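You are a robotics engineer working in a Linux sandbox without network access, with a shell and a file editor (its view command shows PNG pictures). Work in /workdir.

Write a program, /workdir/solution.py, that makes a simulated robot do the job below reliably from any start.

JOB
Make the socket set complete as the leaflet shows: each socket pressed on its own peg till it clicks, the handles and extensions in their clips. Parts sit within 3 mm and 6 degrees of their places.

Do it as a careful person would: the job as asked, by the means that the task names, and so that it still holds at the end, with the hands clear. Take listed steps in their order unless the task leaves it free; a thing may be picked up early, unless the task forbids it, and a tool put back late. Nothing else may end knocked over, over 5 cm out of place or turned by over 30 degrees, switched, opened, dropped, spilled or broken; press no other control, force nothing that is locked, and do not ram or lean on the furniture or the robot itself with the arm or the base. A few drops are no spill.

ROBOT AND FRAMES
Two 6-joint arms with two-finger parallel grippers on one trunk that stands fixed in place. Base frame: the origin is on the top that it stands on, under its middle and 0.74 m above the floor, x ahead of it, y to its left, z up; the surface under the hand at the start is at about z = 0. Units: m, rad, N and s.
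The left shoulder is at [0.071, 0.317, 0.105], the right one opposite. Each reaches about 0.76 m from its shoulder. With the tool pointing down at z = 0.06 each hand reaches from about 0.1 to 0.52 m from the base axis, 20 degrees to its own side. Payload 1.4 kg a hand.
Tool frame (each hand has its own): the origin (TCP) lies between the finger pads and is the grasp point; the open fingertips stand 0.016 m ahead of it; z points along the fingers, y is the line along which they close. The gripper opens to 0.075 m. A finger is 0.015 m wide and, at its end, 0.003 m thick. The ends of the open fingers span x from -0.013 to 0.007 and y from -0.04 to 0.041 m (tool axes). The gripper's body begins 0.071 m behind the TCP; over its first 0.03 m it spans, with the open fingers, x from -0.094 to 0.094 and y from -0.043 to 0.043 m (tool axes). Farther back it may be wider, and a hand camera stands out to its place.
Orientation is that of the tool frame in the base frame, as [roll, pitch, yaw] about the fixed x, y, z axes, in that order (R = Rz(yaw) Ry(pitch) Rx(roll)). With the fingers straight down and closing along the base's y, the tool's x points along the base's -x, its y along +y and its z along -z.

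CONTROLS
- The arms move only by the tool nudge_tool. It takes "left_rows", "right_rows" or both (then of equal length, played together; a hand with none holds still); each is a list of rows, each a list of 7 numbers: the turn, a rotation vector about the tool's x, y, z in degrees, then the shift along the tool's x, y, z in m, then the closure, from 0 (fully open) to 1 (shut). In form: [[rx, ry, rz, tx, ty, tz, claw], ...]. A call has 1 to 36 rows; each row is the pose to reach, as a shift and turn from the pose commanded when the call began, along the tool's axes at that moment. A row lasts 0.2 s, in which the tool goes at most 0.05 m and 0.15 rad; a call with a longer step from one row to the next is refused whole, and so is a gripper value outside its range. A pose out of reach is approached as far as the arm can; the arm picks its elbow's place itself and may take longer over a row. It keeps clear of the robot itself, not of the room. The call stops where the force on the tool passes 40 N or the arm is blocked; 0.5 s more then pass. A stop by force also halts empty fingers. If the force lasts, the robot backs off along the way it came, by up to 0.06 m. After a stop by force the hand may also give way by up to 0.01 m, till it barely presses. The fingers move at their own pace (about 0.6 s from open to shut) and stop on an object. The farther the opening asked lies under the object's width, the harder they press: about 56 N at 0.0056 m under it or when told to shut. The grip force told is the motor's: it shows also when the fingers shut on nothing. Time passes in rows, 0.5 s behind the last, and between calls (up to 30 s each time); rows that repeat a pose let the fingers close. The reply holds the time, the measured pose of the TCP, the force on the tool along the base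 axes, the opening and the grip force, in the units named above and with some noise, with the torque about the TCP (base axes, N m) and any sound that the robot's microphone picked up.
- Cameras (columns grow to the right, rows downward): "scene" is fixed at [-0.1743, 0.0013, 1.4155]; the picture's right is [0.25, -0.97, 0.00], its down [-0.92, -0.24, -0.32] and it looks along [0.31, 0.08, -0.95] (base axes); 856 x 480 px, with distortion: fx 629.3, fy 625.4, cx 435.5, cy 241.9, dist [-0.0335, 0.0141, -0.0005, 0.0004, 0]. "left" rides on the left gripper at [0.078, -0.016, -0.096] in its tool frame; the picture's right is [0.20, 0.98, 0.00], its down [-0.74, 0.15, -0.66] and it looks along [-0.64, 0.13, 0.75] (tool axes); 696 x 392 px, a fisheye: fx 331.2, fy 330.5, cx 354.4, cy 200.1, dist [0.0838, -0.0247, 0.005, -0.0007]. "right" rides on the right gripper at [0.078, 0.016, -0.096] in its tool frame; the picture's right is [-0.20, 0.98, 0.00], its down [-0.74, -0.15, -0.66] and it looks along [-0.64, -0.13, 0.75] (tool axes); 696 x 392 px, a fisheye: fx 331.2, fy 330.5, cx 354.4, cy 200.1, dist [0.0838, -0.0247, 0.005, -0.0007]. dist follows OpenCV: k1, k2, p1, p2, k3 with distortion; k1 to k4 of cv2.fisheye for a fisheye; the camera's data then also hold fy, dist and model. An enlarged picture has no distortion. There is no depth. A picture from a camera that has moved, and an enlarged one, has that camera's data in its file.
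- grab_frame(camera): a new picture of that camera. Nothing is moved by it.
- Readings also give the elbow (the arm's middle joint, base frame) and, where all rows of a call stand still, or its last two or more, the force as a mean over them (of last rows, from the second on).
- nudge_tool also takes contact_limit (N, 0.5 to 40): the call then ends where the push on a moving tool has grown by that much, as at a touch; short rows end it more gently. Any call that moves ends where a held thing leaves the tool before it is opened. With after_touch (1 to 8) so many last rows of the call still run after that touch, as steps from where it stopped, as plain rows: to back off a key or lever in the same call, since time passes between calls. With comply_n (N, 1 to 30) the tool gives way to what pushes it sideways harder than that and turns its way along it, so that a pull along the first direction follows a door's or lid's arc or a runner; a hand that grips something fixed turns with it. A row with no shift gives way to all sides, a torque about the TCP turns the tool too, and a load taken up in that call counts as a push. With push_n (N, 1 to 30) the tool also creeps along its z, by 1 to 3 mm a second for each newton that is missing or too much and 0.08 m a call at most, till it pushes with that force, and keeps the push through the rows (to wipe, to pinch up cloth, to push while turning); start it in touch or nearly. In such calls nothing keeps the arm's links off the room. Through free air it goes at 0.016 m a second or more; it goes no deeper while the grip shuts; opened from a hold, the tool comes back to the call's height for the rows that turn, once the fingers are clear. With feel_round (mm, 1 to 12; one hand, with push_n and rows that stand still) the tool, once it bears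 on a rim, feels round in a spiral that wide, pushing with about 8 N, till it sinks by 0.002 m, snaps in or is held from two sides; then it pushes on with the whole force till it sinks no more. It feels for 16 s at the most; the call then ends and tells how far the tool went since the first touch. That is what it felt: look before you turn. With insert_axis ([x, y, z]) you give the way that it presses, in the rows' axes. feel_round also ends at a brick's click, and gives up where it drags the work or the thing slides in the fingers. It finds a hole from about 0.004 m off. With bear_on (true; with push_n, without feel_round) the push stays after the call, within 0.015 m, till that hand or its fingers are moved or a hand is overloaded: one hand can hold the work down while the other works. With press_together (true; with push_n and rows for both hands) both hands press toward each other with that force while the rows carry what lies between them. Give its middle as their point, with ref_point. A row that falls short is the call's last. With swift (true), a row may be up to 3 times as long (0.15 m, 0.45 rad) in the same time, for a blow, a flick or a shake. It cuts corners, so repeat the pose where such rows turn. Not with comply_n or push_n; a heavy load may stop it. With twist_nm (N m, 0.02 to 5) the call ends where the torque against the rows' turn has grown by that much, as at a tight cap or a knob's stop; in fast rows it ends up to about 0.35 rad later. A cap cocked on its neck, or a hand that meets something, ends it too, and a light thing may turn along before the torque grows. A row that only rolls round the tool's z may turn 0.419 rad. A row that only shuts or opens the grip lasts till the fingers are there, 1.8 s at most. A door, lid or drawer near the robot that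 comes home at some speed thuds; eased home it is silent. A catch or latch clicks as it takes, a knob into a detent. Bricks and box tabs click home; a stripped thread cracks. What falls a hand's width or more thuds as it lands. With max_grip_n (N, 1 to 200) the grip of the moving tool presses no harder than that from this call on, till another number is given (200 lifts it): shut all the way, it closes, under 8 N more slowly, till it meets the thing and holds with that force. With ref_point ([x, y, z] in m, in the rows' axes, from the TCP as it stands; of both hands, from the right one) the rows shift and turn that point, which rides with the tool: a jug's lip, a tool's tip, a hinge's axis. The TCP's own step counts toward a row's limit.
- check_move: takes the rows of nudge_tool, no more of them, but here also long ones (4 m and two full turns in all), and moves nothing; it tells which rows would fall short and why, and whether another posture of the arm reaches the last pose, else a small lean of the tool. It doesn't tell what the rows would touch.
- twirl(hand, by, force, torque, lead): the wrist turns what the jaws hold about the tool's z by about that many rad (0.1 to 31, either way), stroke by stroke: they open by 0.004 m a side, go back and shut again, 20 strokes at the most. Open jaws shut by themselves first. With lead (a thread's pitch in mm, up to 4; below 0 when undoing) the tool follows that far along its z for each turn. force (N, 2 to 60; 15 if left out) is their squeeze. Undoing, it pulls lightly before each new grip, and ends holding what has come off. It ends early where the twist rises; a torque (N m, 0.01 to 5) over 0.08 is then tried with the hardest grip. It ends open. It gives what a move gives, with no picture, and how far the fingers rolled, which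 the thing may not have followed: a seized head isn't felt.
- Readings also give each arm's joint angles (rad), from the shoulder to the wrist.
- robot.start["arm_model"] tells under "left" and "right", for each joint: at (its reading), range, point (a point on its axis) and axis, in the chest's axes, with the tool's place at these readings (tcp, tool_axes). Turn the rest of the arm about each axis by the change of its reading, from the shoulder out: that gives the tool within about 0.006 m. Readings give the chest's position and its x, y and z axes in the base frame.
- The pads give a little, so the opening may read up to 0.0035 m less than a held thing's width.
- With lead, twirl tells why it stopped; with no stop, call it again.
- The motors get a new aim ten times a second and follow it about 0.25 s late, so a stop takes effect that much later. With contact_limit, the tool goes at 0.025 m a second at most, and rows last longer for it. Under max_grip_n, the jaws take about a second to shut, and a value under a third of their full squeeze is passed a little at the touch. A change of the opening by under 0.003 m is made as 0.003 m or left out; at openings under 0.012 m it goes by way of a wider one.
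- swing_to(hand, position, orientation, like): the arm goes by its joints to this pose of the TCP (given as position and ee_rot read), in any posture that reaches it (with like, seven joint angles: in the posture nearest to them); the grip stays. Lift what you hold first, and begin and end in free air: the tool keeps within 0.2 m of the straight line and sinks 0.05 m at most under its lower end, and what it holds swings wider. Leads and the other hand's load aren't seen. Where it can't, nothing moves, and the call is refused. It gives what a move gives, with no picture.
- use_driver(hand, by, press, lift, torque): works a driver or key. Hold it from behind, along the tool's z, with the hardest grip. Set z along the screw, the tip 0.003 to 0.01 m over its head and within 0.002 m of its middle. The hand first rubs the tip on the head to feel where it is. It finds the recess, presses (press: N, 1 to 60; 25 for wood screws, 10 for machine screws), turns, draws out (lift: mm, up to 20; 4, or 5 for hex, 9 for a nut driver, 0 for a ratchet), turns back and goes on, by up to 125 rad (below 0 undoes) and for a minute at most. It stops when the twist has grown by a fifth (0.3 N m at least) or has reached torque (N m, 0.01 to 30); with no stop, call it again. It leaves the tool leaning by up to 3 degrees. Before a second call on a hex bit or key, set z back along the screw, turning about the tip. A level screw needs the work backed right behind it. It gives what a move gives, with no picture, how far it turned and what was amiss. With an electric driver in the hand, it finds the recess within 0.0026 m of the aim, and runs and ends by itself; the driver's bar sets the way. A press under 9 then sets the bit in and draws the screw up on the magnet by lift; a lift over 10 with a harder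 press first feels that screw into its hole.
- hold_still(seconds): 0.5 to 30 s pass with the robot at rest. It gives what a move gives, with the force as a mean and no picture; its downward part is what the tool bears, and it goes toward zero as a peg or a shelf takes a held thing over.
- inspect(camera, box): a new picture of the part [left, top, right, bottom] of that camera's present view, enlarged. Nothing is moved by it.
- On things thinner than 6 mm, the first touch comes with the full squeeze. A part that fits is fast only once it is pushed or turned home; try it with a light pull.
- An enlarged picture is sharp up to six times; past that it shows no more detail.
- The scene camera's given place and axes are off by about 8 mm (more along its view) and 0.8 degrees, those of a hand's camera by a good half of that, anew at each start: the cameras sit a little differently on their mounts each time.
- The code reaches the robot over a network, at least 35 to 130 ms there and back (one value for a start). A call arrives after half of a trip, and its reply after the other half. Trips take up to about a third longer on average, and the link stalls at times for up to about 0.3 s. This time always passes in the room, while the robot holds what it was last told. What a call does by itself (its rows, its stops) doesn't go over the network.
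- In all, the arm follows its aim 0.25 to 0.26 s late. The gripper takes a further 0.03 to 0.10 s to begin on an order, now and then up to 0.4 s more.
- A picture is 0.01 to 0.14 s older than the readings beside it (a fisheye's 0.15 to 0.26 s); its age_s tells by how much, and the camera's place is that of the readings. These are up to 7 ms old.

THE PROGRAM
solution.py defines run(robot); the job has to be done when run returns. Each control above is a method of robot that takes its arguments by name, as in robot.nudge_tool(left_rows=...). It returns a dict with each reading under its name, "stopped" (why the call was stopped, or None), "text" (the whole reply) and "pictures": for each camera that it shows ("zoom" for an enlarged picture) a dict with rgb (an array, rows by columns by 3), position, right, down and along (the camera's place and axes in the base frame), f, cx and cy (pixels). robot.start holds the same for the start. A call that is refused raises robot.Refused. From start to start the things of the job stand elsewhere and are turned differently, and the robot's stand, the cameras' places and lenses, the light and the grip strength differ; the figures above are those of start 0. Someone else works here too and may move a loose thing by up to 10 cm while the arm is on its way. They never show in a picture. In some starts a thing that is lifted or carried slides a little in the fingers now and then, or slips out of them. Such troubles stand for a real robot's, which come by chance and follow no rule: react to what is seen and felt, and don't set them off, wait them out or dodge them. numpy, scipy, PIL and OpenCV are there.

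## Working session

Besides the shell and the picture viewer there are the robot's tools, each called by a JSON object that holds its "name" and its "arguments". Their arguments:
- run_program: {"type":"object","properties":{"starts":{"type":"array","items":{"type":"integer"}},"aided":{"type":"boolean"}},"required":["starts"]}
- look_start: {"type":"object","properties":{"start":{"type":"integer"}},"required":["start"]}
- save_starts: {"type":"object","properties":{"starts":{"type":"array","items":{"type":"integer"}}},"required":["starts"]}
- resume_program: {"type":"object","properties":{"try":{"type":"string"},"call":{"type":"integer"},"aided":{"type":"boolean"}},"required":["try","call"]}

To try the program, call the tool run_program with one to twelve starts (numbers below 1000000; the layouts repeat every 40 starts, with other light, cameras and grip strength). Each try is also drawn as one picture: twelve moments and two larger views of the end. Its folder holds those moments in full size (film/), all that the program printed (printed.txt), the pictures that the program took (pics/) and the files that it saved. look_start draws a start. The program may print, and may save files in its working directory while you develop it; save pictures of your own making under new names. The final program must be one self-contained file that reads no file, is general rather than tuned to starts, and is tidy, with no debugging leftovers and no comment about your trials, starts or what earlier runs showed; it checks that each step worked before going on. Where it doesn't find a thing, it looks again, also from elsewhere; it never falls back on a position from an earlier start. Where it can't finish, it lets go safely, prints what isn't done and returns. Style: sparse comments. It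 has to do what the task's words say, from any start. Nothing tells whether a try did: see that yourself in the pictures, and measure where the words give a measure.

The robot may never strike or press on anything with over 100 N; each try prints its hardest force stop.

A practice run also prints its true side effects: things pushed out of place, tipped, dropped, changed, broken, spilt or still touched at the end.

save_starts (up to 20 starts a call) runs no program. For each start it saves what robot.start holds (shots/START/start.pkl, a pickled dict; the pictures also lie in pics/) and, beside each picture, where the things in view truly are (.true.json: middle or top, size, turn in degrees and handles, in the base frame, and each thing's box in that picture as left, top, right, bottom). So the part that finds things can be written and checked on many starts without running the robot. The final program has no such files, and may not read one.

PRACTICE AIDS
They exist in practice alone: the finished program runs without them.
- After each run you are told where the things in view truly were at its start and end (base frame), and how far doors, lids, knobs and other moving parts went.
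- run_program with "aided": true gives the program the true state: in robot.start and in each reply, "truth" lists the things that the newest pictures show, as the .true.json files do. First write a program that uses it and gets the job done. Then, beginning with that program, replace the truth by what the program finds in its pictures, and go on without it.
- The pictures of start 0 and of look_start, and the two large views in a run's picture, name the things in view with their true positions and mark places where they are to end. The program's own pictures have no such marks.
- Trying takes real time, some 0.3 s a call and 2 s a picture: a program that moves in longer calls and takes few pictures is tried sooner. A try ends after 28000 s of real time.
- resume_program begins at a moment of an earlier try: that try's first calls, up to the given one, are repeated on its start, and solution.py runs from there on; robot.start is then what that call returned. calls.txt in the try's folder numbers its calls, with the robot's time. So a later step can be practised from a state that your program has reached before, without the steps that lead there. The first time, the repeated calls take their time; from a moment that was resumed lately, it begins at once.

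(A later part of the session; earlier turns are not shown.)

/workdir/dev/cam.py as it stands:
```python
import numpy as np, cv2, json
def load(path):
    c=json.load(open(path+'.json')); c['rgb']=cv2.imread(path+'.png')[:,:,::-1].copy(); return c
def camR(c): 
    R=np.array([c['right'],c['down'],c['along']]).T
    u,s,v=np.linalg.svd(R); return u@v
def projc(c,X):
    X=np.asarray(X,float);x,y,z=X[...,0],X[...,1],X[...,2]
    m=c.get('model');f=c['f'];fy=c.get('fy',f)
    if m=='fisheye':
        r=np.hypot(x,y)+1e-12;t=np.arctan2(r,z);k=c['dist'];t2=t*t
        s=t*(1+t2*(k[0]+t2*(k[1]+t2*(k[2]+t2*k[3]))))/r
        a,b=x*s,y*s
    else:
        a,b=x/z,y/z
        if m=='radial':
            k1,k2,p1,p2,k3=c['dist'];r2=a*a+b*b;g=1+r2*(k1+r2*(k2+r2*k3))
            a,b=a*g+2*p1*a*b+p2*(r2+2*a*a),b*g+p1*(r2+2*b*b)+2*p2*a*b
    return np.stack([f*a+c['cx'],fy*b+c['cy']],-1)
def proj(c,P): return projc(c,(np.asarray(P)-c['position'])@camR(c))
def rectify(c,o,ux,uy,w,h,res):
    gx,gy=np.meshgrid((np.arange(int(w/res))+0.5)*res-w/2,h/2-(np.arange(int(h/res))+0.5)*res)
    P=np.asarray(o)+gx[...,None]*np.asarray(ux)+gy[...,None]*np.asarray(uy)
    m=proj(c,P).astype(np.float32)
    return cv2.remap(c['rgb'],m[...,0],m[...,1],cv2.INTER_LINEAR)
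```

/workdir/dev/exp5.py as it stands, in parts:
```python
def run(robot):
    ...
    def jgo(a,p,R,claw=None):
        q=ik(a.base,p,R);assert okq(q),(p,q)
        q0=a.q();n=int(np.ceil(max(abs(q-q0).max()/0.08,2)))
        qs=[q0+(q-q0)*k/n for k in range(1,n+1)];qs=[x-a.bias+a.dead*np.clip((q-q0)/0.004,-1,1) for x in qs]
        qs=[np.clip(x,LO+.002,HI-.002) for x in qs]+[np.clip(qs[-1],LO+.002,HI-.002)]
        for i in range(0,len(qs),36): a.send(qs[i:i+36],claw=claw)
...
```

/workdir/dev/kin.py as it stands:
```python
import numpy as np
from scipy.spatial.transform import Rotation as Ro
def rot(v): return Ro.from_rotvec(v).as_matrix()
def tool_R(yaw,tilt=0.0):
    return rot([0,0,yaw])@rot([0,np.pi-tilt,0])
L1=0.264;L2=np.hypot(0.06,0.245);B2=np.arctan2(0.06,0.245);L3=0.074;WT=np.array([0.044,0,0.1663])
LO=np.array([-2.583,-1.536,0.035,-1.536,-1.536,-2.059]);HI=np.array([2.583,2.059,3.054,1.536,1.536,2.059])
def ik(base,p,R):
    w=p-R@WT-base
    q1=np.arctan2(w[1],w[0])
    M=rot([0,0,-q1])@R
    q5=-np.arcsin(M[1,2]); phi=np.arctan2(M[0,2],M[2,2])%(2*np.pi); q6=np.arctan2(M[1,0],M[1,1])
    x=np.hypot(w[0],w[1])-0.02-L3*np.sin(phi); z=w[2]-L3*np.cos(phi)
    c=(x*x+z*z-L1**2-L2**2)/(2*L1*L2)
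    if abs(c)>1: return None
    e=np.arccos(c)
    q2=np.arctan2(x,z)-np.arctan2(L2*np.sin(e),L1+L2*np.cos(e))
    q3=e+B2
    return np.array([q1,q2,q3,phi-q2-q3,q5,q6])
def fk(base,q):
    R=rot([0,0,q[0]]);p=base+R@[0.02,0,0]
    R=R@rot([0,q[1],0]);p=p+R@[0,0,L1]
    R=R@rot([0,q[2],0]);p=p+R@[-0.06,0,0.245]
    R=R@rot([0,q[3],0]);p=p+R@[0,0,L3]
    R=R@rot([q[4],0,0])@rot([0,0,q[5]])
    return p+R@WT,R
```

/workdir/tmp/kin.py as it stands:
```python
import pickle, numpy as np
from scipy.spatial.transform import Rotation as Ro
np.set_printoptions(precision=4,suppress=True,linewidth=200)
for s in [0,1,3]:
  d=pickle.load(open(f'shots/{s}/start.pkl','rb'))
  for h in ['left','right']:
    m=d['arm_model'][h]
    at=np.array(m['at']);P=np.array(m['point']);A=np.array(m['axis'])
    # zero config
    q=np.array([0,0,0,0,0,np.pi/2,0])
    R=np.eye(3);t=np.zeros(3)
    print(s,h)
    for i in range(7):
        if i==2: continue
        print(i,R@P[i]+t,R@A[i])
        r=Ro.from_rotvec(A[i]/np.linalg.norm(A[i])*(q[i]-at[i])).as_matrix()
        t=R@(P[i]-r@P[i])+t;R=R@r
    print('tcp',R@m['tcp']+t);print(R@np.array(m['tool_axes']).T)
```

{"name": "run_program", "arguments": {"starts": [0,2,6,13,11,25], "aided": true}}

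```text
start 0: the program crashed; ended at 3 s after 3 calls; force stops 0; side effects: none; picture: runs/009_start0/film.png
truly, at the start (base frame, m): socket holder middle [0.267, 0.187, 0.018], turned -95.0 degrees; ratchet handle middle [0.374, 0.636, 0.017], turned -2.0 degrees; short extension middle [0.468, -0.165, 0.01], turned -117.0 degrees; long extension middle [0.287, -0.26, 0.009], turned 2.0 degrees; spinner handle middle [0.445, 0.507, 0.013], turned -113.0 degrees; red-banded socket middle [0.222, 0.426, 0.021], turned -90.0 degrees; orange-banded socket middle [0.149, -0.202, 0.021], turned 10.0 degrees; yellow-banded socket middle [0.296, 0.497, 0.021], turned 79.0 degrees; green-banded socket middle [0.285, -0.113, 0.021], turned 86.0 degrees; teal-banded socket middle [0.362, 0.552, 0.019], turned -141.0 degrees; blue-banded socket middle [0.156, -0.041, 0.019], turned -64.0 degrees; purple-banded socket middle [0.128, 0.504, 0.019], turned -39.0 degrees; pink-banded socket middle [0.399, -0.059, 0.019], turned 177.0 degrees; brown-banded socket middle [0.117, 0.454, 0.019], turned -64.0 degrees; white-banded socket middle [0.211, -0.071, 0.019], turned -86.0 degrees; black-banded socket middle [0.186, 0.571, 0.019], turned 136.0 degrees
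truly, at the end (base frame, m): socket holder middle [0.267, 0.187, 0.018], turned -95.0 degrees; ratchet handle middle [0.374, 0.636, 0.017], turned -2.0 degrees; short extension middle [0.468, -0.165, 0.01], turned -117.0 degrees; long extension middle [0.287, -0.26, 0.009], turned 2.0 degrees; spinner handle middle [0.445, 0.507, 0.013], turned -113.0 degrees; red-banded socket middle [0.222, 0.426, 0.021], turned -90.0 degrees; orange-banded socket middle [0.149, -0.202, 0.021], turned 10.0 degrees; yellow-banded socket middle [0.296, 0.497, 0.021], turned 79.0 degrees; green-banded socket middle [0.285, -0.113, 0.021], turned 86.0 degrees; teal-banded socket middle [0.362, 0.552, 0.019], turned -141.0 degrees; blue-banded socket middle [0.156, -0.041, 0.019], turned -64.0 degrees; purple-banded socket middle [0.128, 0.504, 0.019], turned -39.0 degrees; pink-banded socket middle [0.399, -0.059, 0.019], turned 177.0 degrees; brown-banded socket middle [0.117, 0.454, 0.019], turned -64.0 degrees; white-banded socket middle [0.211, -0.071, 0.019], turned -86.0 degrees; black-banded socket middle [0.186, 0.571, 0.019], turned 136.0 degrees
Traceback (most recent call last):
  File "solution.py", line 120, in run
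    jgo(a,p,R,claw=0.9)
    ~~~^^^^^^^^^^^^^^^^
  File "solution.py", line 109, in jgo
    for i in range(0,len(qs),36): a.send(qs[i:i+36],claw=claw)
                                  ~~~~~~^^^^^^^^^^^^^^^^^^^^^^
  File "solution.py", line 77, in send
    s.r=s.robot.nudge_tool(**{s.hand+'_rows':rows},**kw)
        ~~~~~~~~~~~~~~~~~~^^^^^^^^^^^^^^^^^^^^^^^^^^^^^^
Refused: row 1 steps farther than a row can; nothing moved

start 2: the program ran to its end; ended at 100 s after 79 calls; force stops 0; side effects: none; picture: runs/009_start2/film.png
truly, at the start (base frame, m): socket holder middle [0.3, -0.267, 0.018], turned -82.0 degrees; ratchet handle middle [0.246, 0.187, 0.017], turned 6.0 degrees; short extension middle [0.336, -0.605, 0.01], turned -49.0 degrees; long extension middle [0.24, -0.719, 0.009], turned 4.0 degrees; spinner handle middle [0.419, 0.041, 0.013], turned -88.0 degrees; red-banded socket middle [0.055, -0.11, 0.021], turned -114.0 degrees; orange-banded socket middle [0.053, -0.632, 0.021], turned -15.0 degrees; yellow-banded socket middle [0.225, 0.033, 0.021], turned 73.0 degrees; green-banded socket middle [0.233, -0.565, 0.021], turned 70.0 degrees; teal-banded socket middle [0.283, 0.101, 0.019], turned -155.0 degrees; blue-banded socket middle [0.049, -0.478, 0.019], turned -118.0 degrees; purple-banded socket middle [0.08, 0.045, 0.019], turned 6.0 degrees; pink-banded socket middle [0.195, -0.505, 0.019], turned 132.0 degrees; brown-banded socket middle [0.228, -0.024, 0.019], turned -24.0 degrees; white-banded socket middle [0.139, -0.577, 0.019], turned -48.0 degrees; black-banded socket middle [0.186, 0.129, 0.019], turned 95.0 degrees
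truly, at the end (base frame, m): socket holder middle [0.3, -0.267, 0.018], turned -82.0 degrees; ratchet handle middle [0.246, 0.187, 0.017], turned 6.0 degrees; short extension middle [0.336, -0.605, 0.01], turned -49.0 degrees; long extension middle [0.24, -0.719, 0.009], turned 4.0 degrees; spinner handle middle [0.419, 0.041, 0.013], turned -88.0 degrees; red-banded socket middle [0.055, -0.11, 0.021], turned -114.0 degrees; orange-banded socket middle [0.053, -0.632, 0.021], turned -15.0 degrees; yellow-banded socket middle [0.225, 0.033, 0.021], turned 73.0 degrees; green-banded socket middle [0.233, -0.565, 0.021], turned 70.0 degrees; teal-banded socket middle [0.283, 0.101, 0.019], turned -155.0 degrees; blue-banded socket middle [0.049, -0.478, 0.019], turned -118.0 degrees; purple-banded socket middle [0.08, 0.045, 0.019], turned 6.0 degrees; pink-banded socket middle [0.195, -0.505, 0.019], turned 132.0 degrees; brown-banded socket middle [0.228, -0.024, 0.019], turned -24.0 degrees; white-banded socket middle [0.139, -0.577, 0.019], turned -48.0 degrees; black-banded socket middle [0.186, 0.129, 0.019], turned 95.0 degrees
16 41

start 6: the program ran to its end; ended at 104 s after 88 calls; force stops 0; side effects: none; picture: runs/009_start6/film.png
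truly, at the start (base frame, m): socket holder middle [0.353, -0.017, 0.018], turned -93.0 degrees; ratchet handle middle [0.414, 0.456, 0.017], turned 12.0 degrees; short extension middle [0.451, -0.349, 0.01], turned -57.0 degrees; long extension middle [0.21, -0.444, 0.009], turned 8.0 degrees; spinner handle middle [0.449, 0.3, 0.013], turned -96.0 degrees; orange-banded socket middle [0.156, -0.382, 0.021], turned -2.0 degrees; yellow-banded socket middle [0.291, 0.296, 0.021], turned 80.0 degrees; green-banded socket middle [0.291, -0.317, 0.021], turned 68.0 degrees; teal-banded socket middle [0.38, 0.349, 0.019], turned -125.0 degrees; blue-banded socket middle [0.168, -0.15, 0.019], turned -51.0 degrees; purple-banded socket middle [0.214, 0.371, 0.019], turned -35.0 degrees; pink-banded socket middle [0.359, -0.252, 0.019], turned 167.0 degrees; brown-banded socket middle [0.239, 0.303, 0.019], turned -62.0 degrees; white-banded socket middle [0.186, -0.215, 0.019], turned -38.0 degrees; black-banded socket middle [0.36, 0.292, 0.019], turned 93.0 degrees; grey-banded socket middle [0.346, -0.403, 0.019], turned 139.0 degrees
truly, at the end (base frame, m): socket holder middle [0.353, -0.017, 0.018], turned -93.0 degrees; ratchet handle middle [0.414, 0.456, 0.017], turned 12.0 degrees; short extension middle [0.451, -0.349, 0.01], turned -57.0 degrees; long extension middle [0.21, -0.444, 0.009], turned 8.0 degrees; spinner handle middle [0.449, 0.3, 0.013], turned -96.0 degrees; red-banded socket middle [0.193, 0.221, 0.021], turned -60.0 degrees; orange-banded socket middle [0.156, -0.382, 0.021], turned -2.0 degrees; yellow-banded socket middle [0.291, 0.296, 0.021], turned 80.0 degrees; green-banded socket middle [0.291, -0.317, 0.021], turned 68.0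 degrees; teal-banded socket middle [0.38, 0.349, 0.019], turned -125.0 degrees; blue-banded socket middle [0.168, -0.15, 0.019], turned -51.0 degrees; purple-banded socket middle [0.214, 0.371, 0.019], turned -35.0 degrees; pink-banded socket middle [0.359, -0.252, 0.019], turned 167.0 degrees; brown-banded socket middle [0.239, 0.303, 0.019], turned -62.0 degrees; white-banded socket middle [0.186, -0.215, 0.019], turned -38.0 degrees; black-banded socket middle [0.36, 0.292, 0.019], turned 93.0 degrees
17 47

start 13: the program crashed; ended at 2 s after 3 calls; force stops 0; side effects: none; picture: runs/009_start13/film.png
truly, at the start (base frame, m): socket holder middle [0.339, 0.083, 0.018], turned -90.0 degrees; ratchet handle middle [0.368, 0.546, 0.017], turned -16.0 degrees; short extension middle [0.376, -0.233, 0.01], turned -86.0 degrees; long extension middle [0.414, -0.366, 0.009], turned 22.0 degrees; spinner handle middle [0.489, 0.361, 0.013], turned -55.0 degrees; red-banded socket middle [0.171, 0.23, 0.021], turned -95.0 degrees; orange-banded socket middle [0.107, -0.162, 0.021], turned 9.0 degrees; yellow-banded socket middle [0.283, 0.392, 0.021], turned 82.0 degrees; green-banded socket middle [0.274, -0.211, 0.021], turned 58.0 degrees; teal-banded socket middle [0.39, 0.454, 0.019], turned -94.0 degrees; blue-banded socket middle [0.117, -0.022, 0.019], turned -75.0 degrees; purple-banded socket middle [0.156, 0.452, 0.019], turned -14.0 degrees; pink-banded socket middle [0.418, -0.136, 0.019], turned 134.0 degrees; brown-banded socket middle [0.16, 0.362, 0.019], turned -60.0 degrees; white-banded socket middle [0.214, -0.18, 0.019], turned -29.0 degrees; black-banded socket middle [0.403, 0.396, 0.019], turned 87.0 degrees
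truly, at the end (base frame, m): socket holder middle [0.339, 0.083, 0.018], turned -90.0 degrees; ratchet handle middle [0.368, 0.546, 0.017], turned -16.0 degrees; short extension middle [0.376, -0.233, 0.01], turned -86.0 degrees; long extension middle [0.414, -0.366, 0.009], turned 22.0 degrees; spinner handle middle [0.489, 0.361, 0.013], turned -55.0 degrees; red-banded socket middle [0.171, 0.23, 0.021], turned -95.0 degrees; orange-banded socket middle [0.107, -0.162, 0.021], turned 9.0 degrees; yellow-banded socket middle [0.283, 0.392, 0.021], turned 82.0 degrees; green-banded socket middle [0.274, -0.211, 0.021], turned 58.0 degrees; teal-banded socket middle [0.39, 0.454, 0.019], turned -94.0 degrees; blue-banded socket middle [0.117, -0.022, 0.019], turned -75.0 degrees; purple-banded socket middle [0.156, 0.452, 0.019], turned -14.0 degrees; pink-banded socket middle [0.418, -0.136, 0.019], turned 134.0 degrees; brown-banded socket middle [0.16, 0.362, 0.019], turned -60.0 degrees; white-banded socket middle [0.214, -0.18, 0.019], turned -29.0 degrees; black-banded socket middle [0.403, 0.396, 0.019], turned 87.0 degrees
Traceback (most recent call last):
  File "solution.py", line 120, in run
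    jgo(a,p,R,claw=0.9)
    ~~~^^^^^^^^^^^^^^^^
  File "solution.py", line 109, in jgo
    for i in range(0,len(qs),36): a.send(qs[i:i+36],claw=claw)
                                  ~~~~~~^^^^^^^^^^^^^^^^^^^^^^
  File "solution.py", line 77, in send
    s.r=s.robot.nudge_tool(**{s.hand+'_rows':rows},**kw)
        ~~~~~~~~~~~~~~~~~~^^^^^^^^^^^^^^^^^^^^^^^^^^^^^^
Refused: row 1 steps farther than a row can; nothing moved

start 11: the program ran to its end; ended at 88 s after 78 calls; force stops 0; side effects: none; picture: runs/009_start11/film.png
truly, at the start (base frame, m): socket holder middle [0.286, -0.222, 0.018], turned -90.0 degrees; ratchet handle middle [0.402, 0.241, 0.017], turned -13.0 degrees; short extension middle [0.363, -0.553, 0.01], turned -100.0 degrees; long extension middle [0.319, -0.677, 0.009], turned -2.0 degrees; spinner handle middle [0.497, 0.035, 0.013], turned -58.0 degrees; red-banded socket middle [0.102, -0.048, 0.021], turned -121.0 degrees; orange-banded socket middle [0.112, -0.496, 0.021], turned 19.0 degrees; yellow-banded socket middle [0.178, 0.009, 0.021], turned 34.0 degrees; green-banded socket middle [0.291, -0.536, 0.021], turned 71.0 degrees; teal-banded socket middle [0.359, 0.15, 0.019], turned -123.0 degrees; blue-banded socket middle [0.213, -0.467, 0.019], turned -88.0 degrees; purple-banded socket middle [0.175, 0.172, 0.019], turned 4.0 degrees; pink-banded socket middle [0.362, -0.457, 0.019], turned 121.0 degrees; brown-banded socket middle [0.193, 0.088, 0.019], turned -26.0 degrees; white-banded socket middle [0.232, -0.544, 0.019], turned -53.0 degrees; black-banded socket middle [0.25, 0.152, 0.019], turned 126.0 degrees
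truly, at the end (base frame, m): socket holder middle [0.286, -0.222, 0.018], turned -90.0 degrees; ratchet handle middle [0.402, 0.241, 0.017], turned -13.0 degrees; short extension middle [0.363, -0.553, 0.01], turned -100.0 degrees; long extension middle [0.319, -0.677, 0.009], turned -2.0 degrees; spinner handle middle [0.497, 0.035, 0.013], turned -58.0 degrees; red-banded socket middle [0.102, -0.048, 0.021], turned -121.0 degrees; orange-banded socket middle [0.112, -0.496, 0.021], turned 19.0 degrees; yellow-banded socket middle [0.178, 0.009, 0.021], turned 34.0 degrees; green-banded socket middle [0.304, -0.621, 0.021], turned 59.0 degrees; teal-banded socket middle [0.359, 0.15, 0.019], turned -123.0 degrees; blue-banded socket middle [0.213, -0.467, 0.019], turned -88.0 degrees; purple-banded socket middle [0.175, 0.172, 0.019], turned 4.0 degrees; pink-banded socket middle [0.362, -0.457, 0.019], turned 121.0 degrees; brown-banded socket middle [0.193, 0.088, 0.019], turned -26.0 degrees; white-banded socket middle [0.232, -0.544, 0.019], turned -53.0 degrees; black-banded socket middle [0.25, 0.152, 0.019], turned 126.0 degrees
16 41

start 25: the program crashed; ended at 19 s after 14 calls; force stops 0; side effects: none; picture: runs/009_start25/film.png
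truly, at the start (base frame, m): socket holder middle [0.361, -0.21, 0.018], turned -87.0 degrees; ratchet handle middle [0.37, 0.265, 0.017], turned 7.0 degrees; short extension middle [0.438, -0.54, 0.01], turned -66.0 degrees; long extension middle [0.408, -0.651, 0.009], turned 4.0 degrees; spinner handle middle [0.432, 0.083, 0.013], turned -83.0 degrees; red-banded socket middle [0.117, -0.037, 0.021], turned -85.0 degrees; orange-banded socket middle [0.146, -0.557, 0.021], turned -41.0 degrees; yellow-banded socket middle [0.153, 0.049, 0.021], turned 98.0 degrees; green-banded socket middle [0.161, -0.485, 0.021], turned 42.0 degrees; teal-banded socket middle [0.365, 0.177, 0.019], turned -124.0 degrees; blue-banded socket middle [0.169, -0.408, 0.019], turned -85.0 degrees; purple-banded socket middle [0.133, 0.13, 0.019], turned 14.0 degrees; pink-banded socket middle [0.444, -0.459, 0.019], turned 133.0 degrees; brown-banded socket middle [0.221, 0.1, 0.019], turned -30.0 degrees; white-banded socket middle [0.339, -0.53, 0.019], turned -73.0 degrees; black-banded socket middle [0.181, 0.165, 0.019], turned 74.0 degrees
truly, at the end (base frame, m): socket holder middle [0.361, -0.21, 0.018], turned -87.0 degrees; ratchet handle middle [0.37, 0.265, 0.017], turned 7.0 degrees; short extension middle [0.438, -0.54, 0.01], turned -66.0 degrees; long extension middle [0.408, -0.651, 0.009], turned 4.0 degrees; spinner handle middle [0.432, 0.083, 0.013], turned -83.0 degrees; red-banded socket middle [0.117, -0.037, 0.021], turned -85.0 degrees; orange-banded socket middle [0.146, -0.557, 0.021], turned -41.0 degrees; yellow-banded socket middle [0.153, 0.049, 0.021], turned 98.0 degrees; green-banded socket middle [0.161, -0.485, 0.021], turned 42.0 degrees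; teal-banded socket middle [0.365, 0.177, 0.019], turned -124.0 degrees; blue-banded socket middle [0.169, -0.408, 0.019], turned -85.0 degrees; purple-banded socket middle [0.133, 0.13, 0.019], turned 14.0 degrees; pink-banded socket middle [0.444, -0.459, 0.019], turned 133.0 degrees; brown-banded socket middle [0.221, 0.1, 0.019], turned -30.0 degrees; white-banded socket middle [0.339, -0.53, 0.019], turned -73.0 degrees; black-banded socket middle [0.181, 0.165, 0.019], turned 74.0 degrees
Traceback (most recent call last):
  File "solution.py", line 120, in run
    jgo(a,p,R,claw=0.9)
    ~~~^^^^^^^^^^^^^^^^
  File "solution.py", line 109, in jgo
    for i in range(0,len(qs),36): a.send(qs[i:i+36],claw=claw)
                                  ~~~~~~^^^^^^^^^^^^^^^^^^^^^^
  File "solution.py", line 77, in send
    s.r=s.robot.nudge_tool(**{s.hand+'_rows':rows},**kw)
        ~~~~~~~~~~~~~~~~~~^^^^^^^^^^^^^^^^^^^^^^^^^^^^^^
Refused: row 1 steps farther than a row can; nothing moved
```

```bash
cd /workdir; sed -i 's/abs(q-q0).max()\/0.08/abs(q-q0).max()\/0.05/' dev/exp5.py; cat dev/kin.py dev/cam.py dev/base.py dev/exp5.py > solution.py
cat > tmp/mont.py <<'E'
import sys,pickle,numpy as np,cv2
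pics=pickle.load(open(sys.argv[1],'rb'))[0]
idx=eval(sys.argv[2]);cols=int(sys.argv[3]) if len(sys.argv)>3 else 3
sc=float(sys.argv[4]) if len(sys.argv)>4 else 1
ims=[]
for i in idx:
    tag,g=pics[i][0],pics[i][-1]
    im=list(g['pictures'].values())[0]['rgb'][:,:,::-1].copy()
    im=cv2.resize(im,None,fx=sc,fy=sc,interpolation=cv2.INTER_AREA)
    cv2.putText(im,f'{i} {tag}',(5,20),0,0.6,(0,255,255),1);ims.append(im)
while len(ims)%cols: ims.append(ims[0]*0)
cv2.imwrite('tmp/a.png',np.vstack([np.hstack(ims[i:i+cols]) for i in range(0,len(ims),cols)]))
E
python3 tmp/mont.py runs/009_start6/log.pkl "[i for i,p in enumerate(pics) if p[0]=='survey'][:12]" 3
```

```text
(no output)
```

{"name": "run_program", "arguments": {"starts": [0,13,25,4,15,29], "aided": true}}

```text
start 0: the program ran to its end; ended at 140 s after 87 calls; force stops 0; side effects: none; picture: runs/010_start0/film.png
truly, at the start (base frame, m): socket holder middle [0.267, 0.187, 0.018], turned -95.0 degrees; ratchet handle middle [0.374, 0.636, 0.017], turned -2.0 degrees; short extension middle [0.468, -0.165, 0.01], turned -117.0 degrees; long extension middle [0.287, -0.26, 0.009], turned 2.0 degrees; spinner handle middle [0.445, 0.507, 0.013], turned -113.0 degrees; red-banded socket middle [0.222, 0.426, 0.021], turned -90.0 degrees; orange-banded socket middle [0.149, -0.202, 0.021], turned 10.0 degrees; yellow-banded socket middle [0.296, 0.497, 0.021], turned 79.0 degrees; green-banded socket middle [0.285, -0.113, 0.021], turned 86.0 degrees; teal-banded socket middle [0.362, 0.552, 0.019], turned -141.0 degrees; blue-banded socket middle [0.156, -0.041, 0.019], turned -64.0 degrees; purple-banded socket middle [0.128, 0.504, 0.019], turned -39.0 degrees; pink-banded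 socket middle [0.399, -0.059, 0.019], turned 177.0 degrees; brown-banded socket middle [0.117, 0.454, 0.019], turned -64.0 degrees; white-banded socket middle [0.211, -0.071, 0.019], turned -86.0 degrees; black-banded socket middle [0.186, 0.571, 0.019], turned 136.0 degrees
truly, at the end (base frame, m): socket holder middle [0.267, 0.187, 0.018], turned -95.0 degrees; ratchet handle middle [0.374, 0.636, 0.017], turned -2.0 degrees; short extension middle [0.468, -0.165, 0.01], turned -117.0 degrees; long extension middle [0.287, -0.26, 0.009], turned 2.0 degrees; spinner handle middle [0.445, 0.507, 0.013], turned -113.0 degrees; orange-banded socket middle [0.149, -0.202, 0.021], turned 10.0 degrees; yellow-banded socket middle [0.296, 0.497, 0.021], turned 79.0 degrees; green-banded socket middle [0.285, -0.113, 0.021], turned 86.0 degrees; teal-banded socket middle [0.362, 0.552, 0.019], turned -141.0 degrees; blue-banded socket middle [0.156, -0.041, 0.019], turned -64.0 degrees; purple-banded socket middle [0.128, 0.504, 0.019], turned -39.0 degrees; pink-banded socket middle [0.399, -0.059, 0.019], turned 177.0 degrees; white-banded socket middle [0.211, -0.071, 0.019], turned -86.0 degrees; black-banded socket middle [0.186, 0.571, 0.019], turned 136.0 degrees; grey-banded socket middle [0.218, -0.206, 0.019], turned 133.0 degrees; red-banded deep socket middle [0.285, 0.44, 0.033], turned 23.0 degrees
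17 46

start 13: the program ran to its end; ended at 139 s after 86 calls; force stops 0; side effects: none; picture: runs/010_start13/film.png
truly, at the start (base frame, m): socket holder middle [0.339, 0.083, 0.018], turned -90.0 degrees; ratchet handle middle [0.368, 0.546, 0.017], turned -16.0 degrees; short extension middle [0.376, -0.233, 0.01], turned -86.0 degrees; long extension middle [0.414, -0.366, 0.009], turned 22.0 degrees; spinner handle middle [0.489, 0.361, 0.013], turned -55.0 degrees; red-banded socket middle [0.171, 0.23, 0.021], turned -95.0 degrees; orange-banded socket middle [0.107, -0.162, 0.021], turned 9.0 degrees; yellow-banded socket middle [0.283, 0.392, 0.021], turned 82.0 degrees; green-banded socket middle [0.274, -0.211, 0.021], turned 58.0 degrees; teal-banded socket middle [0.39, 0.454, 0.019], turned -94.0 degrees; blue-banded socket middle [0.117, -0.022, 0.019], turned -75.0 degrees; purple-banded socket middle [0.156, 0.452, 0.019], turned -14.0 degrees; pink-banded socket middle [0.418, -0.136, 0.019], turned 134.0 degrees; brown-banded socket middle [0.16, 0.362, 0.019], turned -60.0 degrees; white-banded socket middle [0.214, -0.18, 0.019], turned -29.0 degrees; black-banded socket middle [0.403, 0.396, 0.019], turned 87.0 degrees
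truly, at the end (base frame, m): socket holder middle [0.339, 0.083, 0.018], turned -90.0 degrees; ratchet handle middle [0.368, 0.546, 0.017], turned -16.0 degrees; short extension middle [0.376, -0.233, 0.01], turned -86.0 degrees; long extension middle [0.414, -0.366, 0.009], turned 22.0 degrees; spinner handle middle [0.489, 0.361, 0.013], turned -55.0 degrees; red-banded socket middle [0.171, 0.23, 0.021], turned -95.0 degrees; orange-banded socket middle [0.107, -0.162, 0.021], turned 9.0 degrees; yellow-banded socket middle [0.283, 0.392, 0.021], turned 82.0 degrees; green-banded socket middle [0.274, -0.211, 0.021], turned 58.0 degrees; teal-banded socket middle [0.39, 0.454, 0.019], turned -94.0 degrees; blue-banded socket middle [0.117, -0.022, 0.019], turned -75.0 degrees; purple-banded socket middle [0.156, 0.452, 0.019], turned -14.0 degrees; pink-banded socket middle [0.418, -0.136, 0.019], turned 134.0 degrees; brown-banded socket middle [0.16, 0.362, 0.019], turned -60.0 degrees; white-banded socket middle [0.214, -0.18, 0.019], turned -29.0 degrees; black-banded socket middle [0.403, 0.396, 0.019], turned 87.0 degrees
17 45

start 25: the program ran to its end; ended at 143 s after 86 calls; force stops 0; side effects: none; picture: runs/010_start25/film.png
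truly, at the start (base frame, m): socket holder middle [0.361, -0.21, 0.018], turned -87.0 degrees; ratchet handle middle [0.37, 0.265, 0.017], turned 7.0 degrees; short extension middle [0.438, -0.54, 0.01], turned -66.0 degrees; long extension middle [0.408, -0.651, 0.009], turned 4.0 degrees; spinner handle middle [0.432, 0.083, 0.013], turned -83.0 degrees; red-banded socket middle [0.117, -0.037, 0.021], turned -85.0 degrees; orange-banded socket middle [0.146, -0.557, 0.021], turned -41.0 degrees; yellow-banded socket middle [0.153, 0.049, 0.021], turned 98.0 degrees; green-banded socket middle [0.161, -0.485, 0.021], turned 42.0 degrees; teal-banded socket middle [0.365, 0.177, 0.019], turned -124.0 degrees; blue-banded socket middle [0.169, -0.408, 0.019], turned -85.0 degrees; purple-banded socket middle [0.133, 0.13, 0.019], turned 14.0 degrees; pink-banded socket middle [0.444, -0.459, 0.019], turned 133.0 degrees; brown-banded socket middle [0.221, 0.1, 0.019], turned -30.0 degrees; white-banded socket middle [0.339, -0.53, 0.019], turned -73.0 degrees; black-banded socket middle [0.181, 0.165, 0.019], turned 74.0 degrees
truly, at the end (base frame, m): socket holder middle [0.361, -0.21, 0.018], turned -87.0 degrees; ratchet handle middle [0.37, 0.265, 0.017], turned 7.0 degrees; short extension middle [0.438, -0.54, 0.01], turned -66.0 degrees; long extension middle [0.408, -0.651, 0.009], turned 4.0 degrees; spinner handle middle [0.432, 0.083, 0.013], turned -83.0 degrees; red-banded socket middle [0.117, -0.037, 0.021], turned -85.0 degrees; orange-banded socket middle [0.146, -0.557, 0.021], turned -41.0 degrees; yellow-banded socket middle [0.153, 0.049, 0.021], turned 98.0 degrees; green-banded socket middle [0.161, -0.485, 0.021], turned 42.0 degrees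; teal-banded socket middle [0.365, 0.177, 0.019], turned -124.0 degrees; blue-banded socket middle [0.169, -0.408, 0.019], turned -85.0 degrees; purple-banded socket middle [0.133, 0.13, 0.019], turned 14.0 degrees; pink-banded socket middle [0.444, -0.459, 0.019], turned 133.0 degrees; brown-banded socket middle [0.221, 0.1, 0.019], turned -30.0 degrees; white-banded socket middle [0.339, -0.53, 0.019], turned -73.0 degrees; grey-banded socket middle [0.291, -0.545, 0.019], turned 93.0 degrees
17 45

start 4: the program ran to its end; ended at 127 s after 85 calls; force stops 0; side effects: none; picture: runs/010_start4/film.png
truly, at the start (base frame, m): socket holder middle [0.287, 0.199, 0.018], turned -90.0 degrees; ratchet handle middle [0.438, 0.655, 0.017], turned 8.0 degrees; short extension middle [0.351, -0.189, 0.01], turned -91.0 degrees; long extension middle [0.272, -0.29, 0.009], turned 3.0 degrees; spinner handle middle [0.525, 0.398, 0.013], turned -125.0 degrees; red-banded socket middle [0.153, 0.443, 0.021], turned -99.0 degrees; orange-banded socket middle [0.123, -0.104, 0.021], turned -15.0 degrees; yellow-banded socket middle [0.217, 0.42, 0.021], turned 84.0 degrees; green-banded socket middle [0.285, -0.112, 0.021], turned 61.0 degrees; teal-banded socket middle [0.473, 0.53, 0.019], turned -158.0 degrees; blue-banded socket middle [0.125, -0.004, 0.019], turned -62.0 degrees; purple-banded socket middle [0.278, 0.61, 0.019], turned -45.0 degrees; pink-banded socket middle [0.391, -0.029, 0.019], turned 137.0 degrees; brown-banded socket middle [0.159, 0.518, 0.019], turned -44.0 degrees; white-banded socket middle [0.21, -0.085, 0.019], turned -34.0 degrees; black-banded socket middle [0.308, 0.543, 0.019], turned 126.0 degrees
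truly, at the end (base frame, m): socket holder middle [0.287, 0.199, 0.018], turned -90.0 degrees; ratchet handle middle [0.438, 0.655, 0.017], turned 8.0 degrees; short extension middle [0.351, -0.189, 0.01], turned -91.0 degrees; long extension middle [0.272, -0.29, 0.009], turned 3.0 degrees; spinner handle middle [0.525, 0.398, 0.013], turned -125.0 degrees; red-banded socket middle [0.153, 0.443, 0.021], turned -99.0 degrees; orange-banded socket middle [0.123, -0.104, 0.021], turned -15.0 degrees; yellow-banded socket middle [0.217, 0.42, 0.021], turned 84.0 degrees; green-banded socket middle [0.285, -0.112, 0.021], turned 61.0 degrees; teal-banded socket middle [0.473, 0.53, 0.019], turned -158.0 degrees; blue-banded socket middle [0.125, -0.004, 0.019], turned -62.0 degrees; purple-banded socket middle [0.278, 0.61, 0.019], turned -45.0 degrees; pink-banded socket middle [0.391, -0.029, 0.019], turned 137.0 degrees; white-banded socket middle [0.21, -0.085, 0.019], turned -34.0 degrees; black-banded socket middle [0.308, 0.543, 0.019], turned 126.0 degrees; grey-banded socket middle [0.242, -0.179, 0.019], turned 83.0 degrees
17 45

start 15: the program ran to its end; ended at 122 s after 78 calls; force stops 0; side effects: none; picture: runs/010_start15/film.png
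truly, at the start (base frame, m): socket holder middle [0.276, -0.224, 0.018], turned -85.0 degrees; ratchet handle middle [0.245, 0.243, 0.017], turned -13.0 degrees; short extension middle [0.355, -0.583, 0.01], turned -83.0 degrees; long extension middle [0.323, -0.666, 0.009], turned -1.0 degrees; spinner handle middle [0.513, 0.058, 0.013], turned -115.0 degrees; red-banded socket middle [0.152, 0.02, 0.021], turned -71.0 degrees; orange-banded socket middle [0.096, -0.535, 0.021], turned 28.0 degrees; yellow-banded socket middle [0.279, 0.099, 0.021], turned 68.0 degrees; green-banded socket middle [0.3, -0.523, 0.021], turned 75.0 degrees; teal-banded socket middle [0.342, 0.152, 0.019], turned -137.0 degrees; blue-banded socket middle [0.168, -0.483, 0.019], turned -103.0 degrees; purple-banded socket middle [0.156, 0.088, 0.019], turned 19.0 degrees; pink-banded socket middle [0.368, -0.457, 0.019], turned -177.0 degrees; brown-banded socket middle [0.08, -0.038, 0.019], turned -12.0 degrees; white-banded socket middle [0.161, -0.533, 0.019], turned -72.0 degrees; black-banded socket middle [0.281, 0.161, 0.019], turned 118.0 degrees
truly, at the end (base frame, m): socket holder middle [0.276, -0.224, 0.018], turned -85.0 degrees; ratchet handle middle [0.245, 0.243, 0.017], turned -13.0 degrees; short extension middle [0.355, -0.583, 0.01], turned -83.0 degrees; long extension middle [0.323, -0.666, 0.009], turned -1.0 degrees; spinner handle middle [0.513, 0.058, 0.013], turned -115.0 degrees; red-banded socket middle [0.152, 0.02, 0.021], turned -71.0 degrees; orange-banded socket middle [0.096, -0.535, 0.021], turned 28.0 degrees; yellow-banded socket middle [0.279, 0.099, 0.021], turned 68.0 degrees; green-banded socket middle [0.3, -0.523, 0.021], turned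 75.0 degrees; teal-banded socket middle [0.342, 0.152, 0.019], turned -137.0 degrees; blue-banded socket middle [0.168, -0.483, 0.019], turned -103.0 degrees; purple-banded socket middle [0.156, 0.088, 0.019], turned 19.0 degrees; pink-banded socket middle [0.368, -0.457, 0.019], turned -177.0 degrees; brown-banded socket middle [0.08, -0.038, 0.019], turned -12.0 degrees; white-banded socket middle [0.161, -0.533, 0.019], turned -72.0 degrees; black-banded socket middle [0.281, 0.161, 0.019], turned 118.0 degrees
16 41

start 29: the program ran to its end; ended at 133 s after 81 calls; force stops 0; side effects: none; picture: runs/010_start29/film.png
truly, at the start (base frame, m): socket holder middle [0.27, 0.176, 0.018], turned -84.0 degrees; ratchet handle middle [0.262, 0.627, 0.017], turned -1.0 degrees; short extension middle [0.423, -0.182, 0.01], turned -112.0 degrees; long extension middle [0.262, -0.294, 0.009], turned -15.0 degrees; spinner handle middle [0.484, 0.504, 0.013], turned -118.0 degrees; red-banded socket middle [0.198, 0.419, 0.021], turned -97.0 degrees; orange-banded socket middle [0.09, -0.149, 0.021], turned 24.0 degrees; yellow-banded socket middle [0.283, 0.49, 0.021], turned 70.0 degrees; green-banded socket middle [0.296, -0.126, 0.021], turned 77.0 degrees; teal-banded socket middle [0.346, 0.549, 0.019], turned -128.0 degrees; blue-banded socket middle [0.174, -0.064, 0.019], turned -107.0 degrees; purple-banded socket middle [0.172, 0.556, 0.019], turned 23.0 degrees; pink-banded socket middle [0.376, -0.065, 0.019], turned 131.0 degrees; brown-banded socket middle [0.123, 0.42, 0.019], turned -47.0 degrees; white-banded socket middle [0.099, -0.008, 0.019], turned -20.0 degrees; black-banded socket middle [0.261, 0.543, 0.019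], turned 96.0 degrees
truly, at the end (base frame, m): socket holder middle [0.27, 0.176, 0.018], turned -84.0 degrees; ratchet handle middle [0.262, 0.627, 0.017], turned -1.0 degrees; short extension middle [0.423, -0.182, 0.01], turned -112.0 degrees; long extension middle [0.262, -0.294, 0.009], turned -15.0 degrees; spinner handle middle [0.484, 0.504, 0.013], turned -118.0 degrees; red-banded socket middle [0.198, 0.419, 0.021], turned -97.0 degrees; orange-banded socket middle [0.09, -0.149, 0.021], turned 24.0 degrees; yellow-banded socket middle [0.283, 0.49, 0.021], turned 70.0 degrees; green-banded socket middle [0.296, -0.126, 0.021], turned 77.0 degrees; teal-banded socket middle [0.346, 0.549, 0.019], turned -128.0 degrees; blue-banded socket middle [0.174, -0.064, 0.019], turned -107.0 degrees; purple-banded socket middle [0.172, 0.556, 0.019], turned 23.0 degrees; pink-banded socket middle [0.376, -0.065, 0.019], turned 131.0 degrees; brown-banded socket middle [0.123, 0.42, 0.019], turned -47.0 degrees; white-banded socket middle [0.099, -0.008, 0.019], turned -20.0 degrees; black-banded socket middle [0.261, 0.543, 0.019], turned 96.0 degrees
16 42
```

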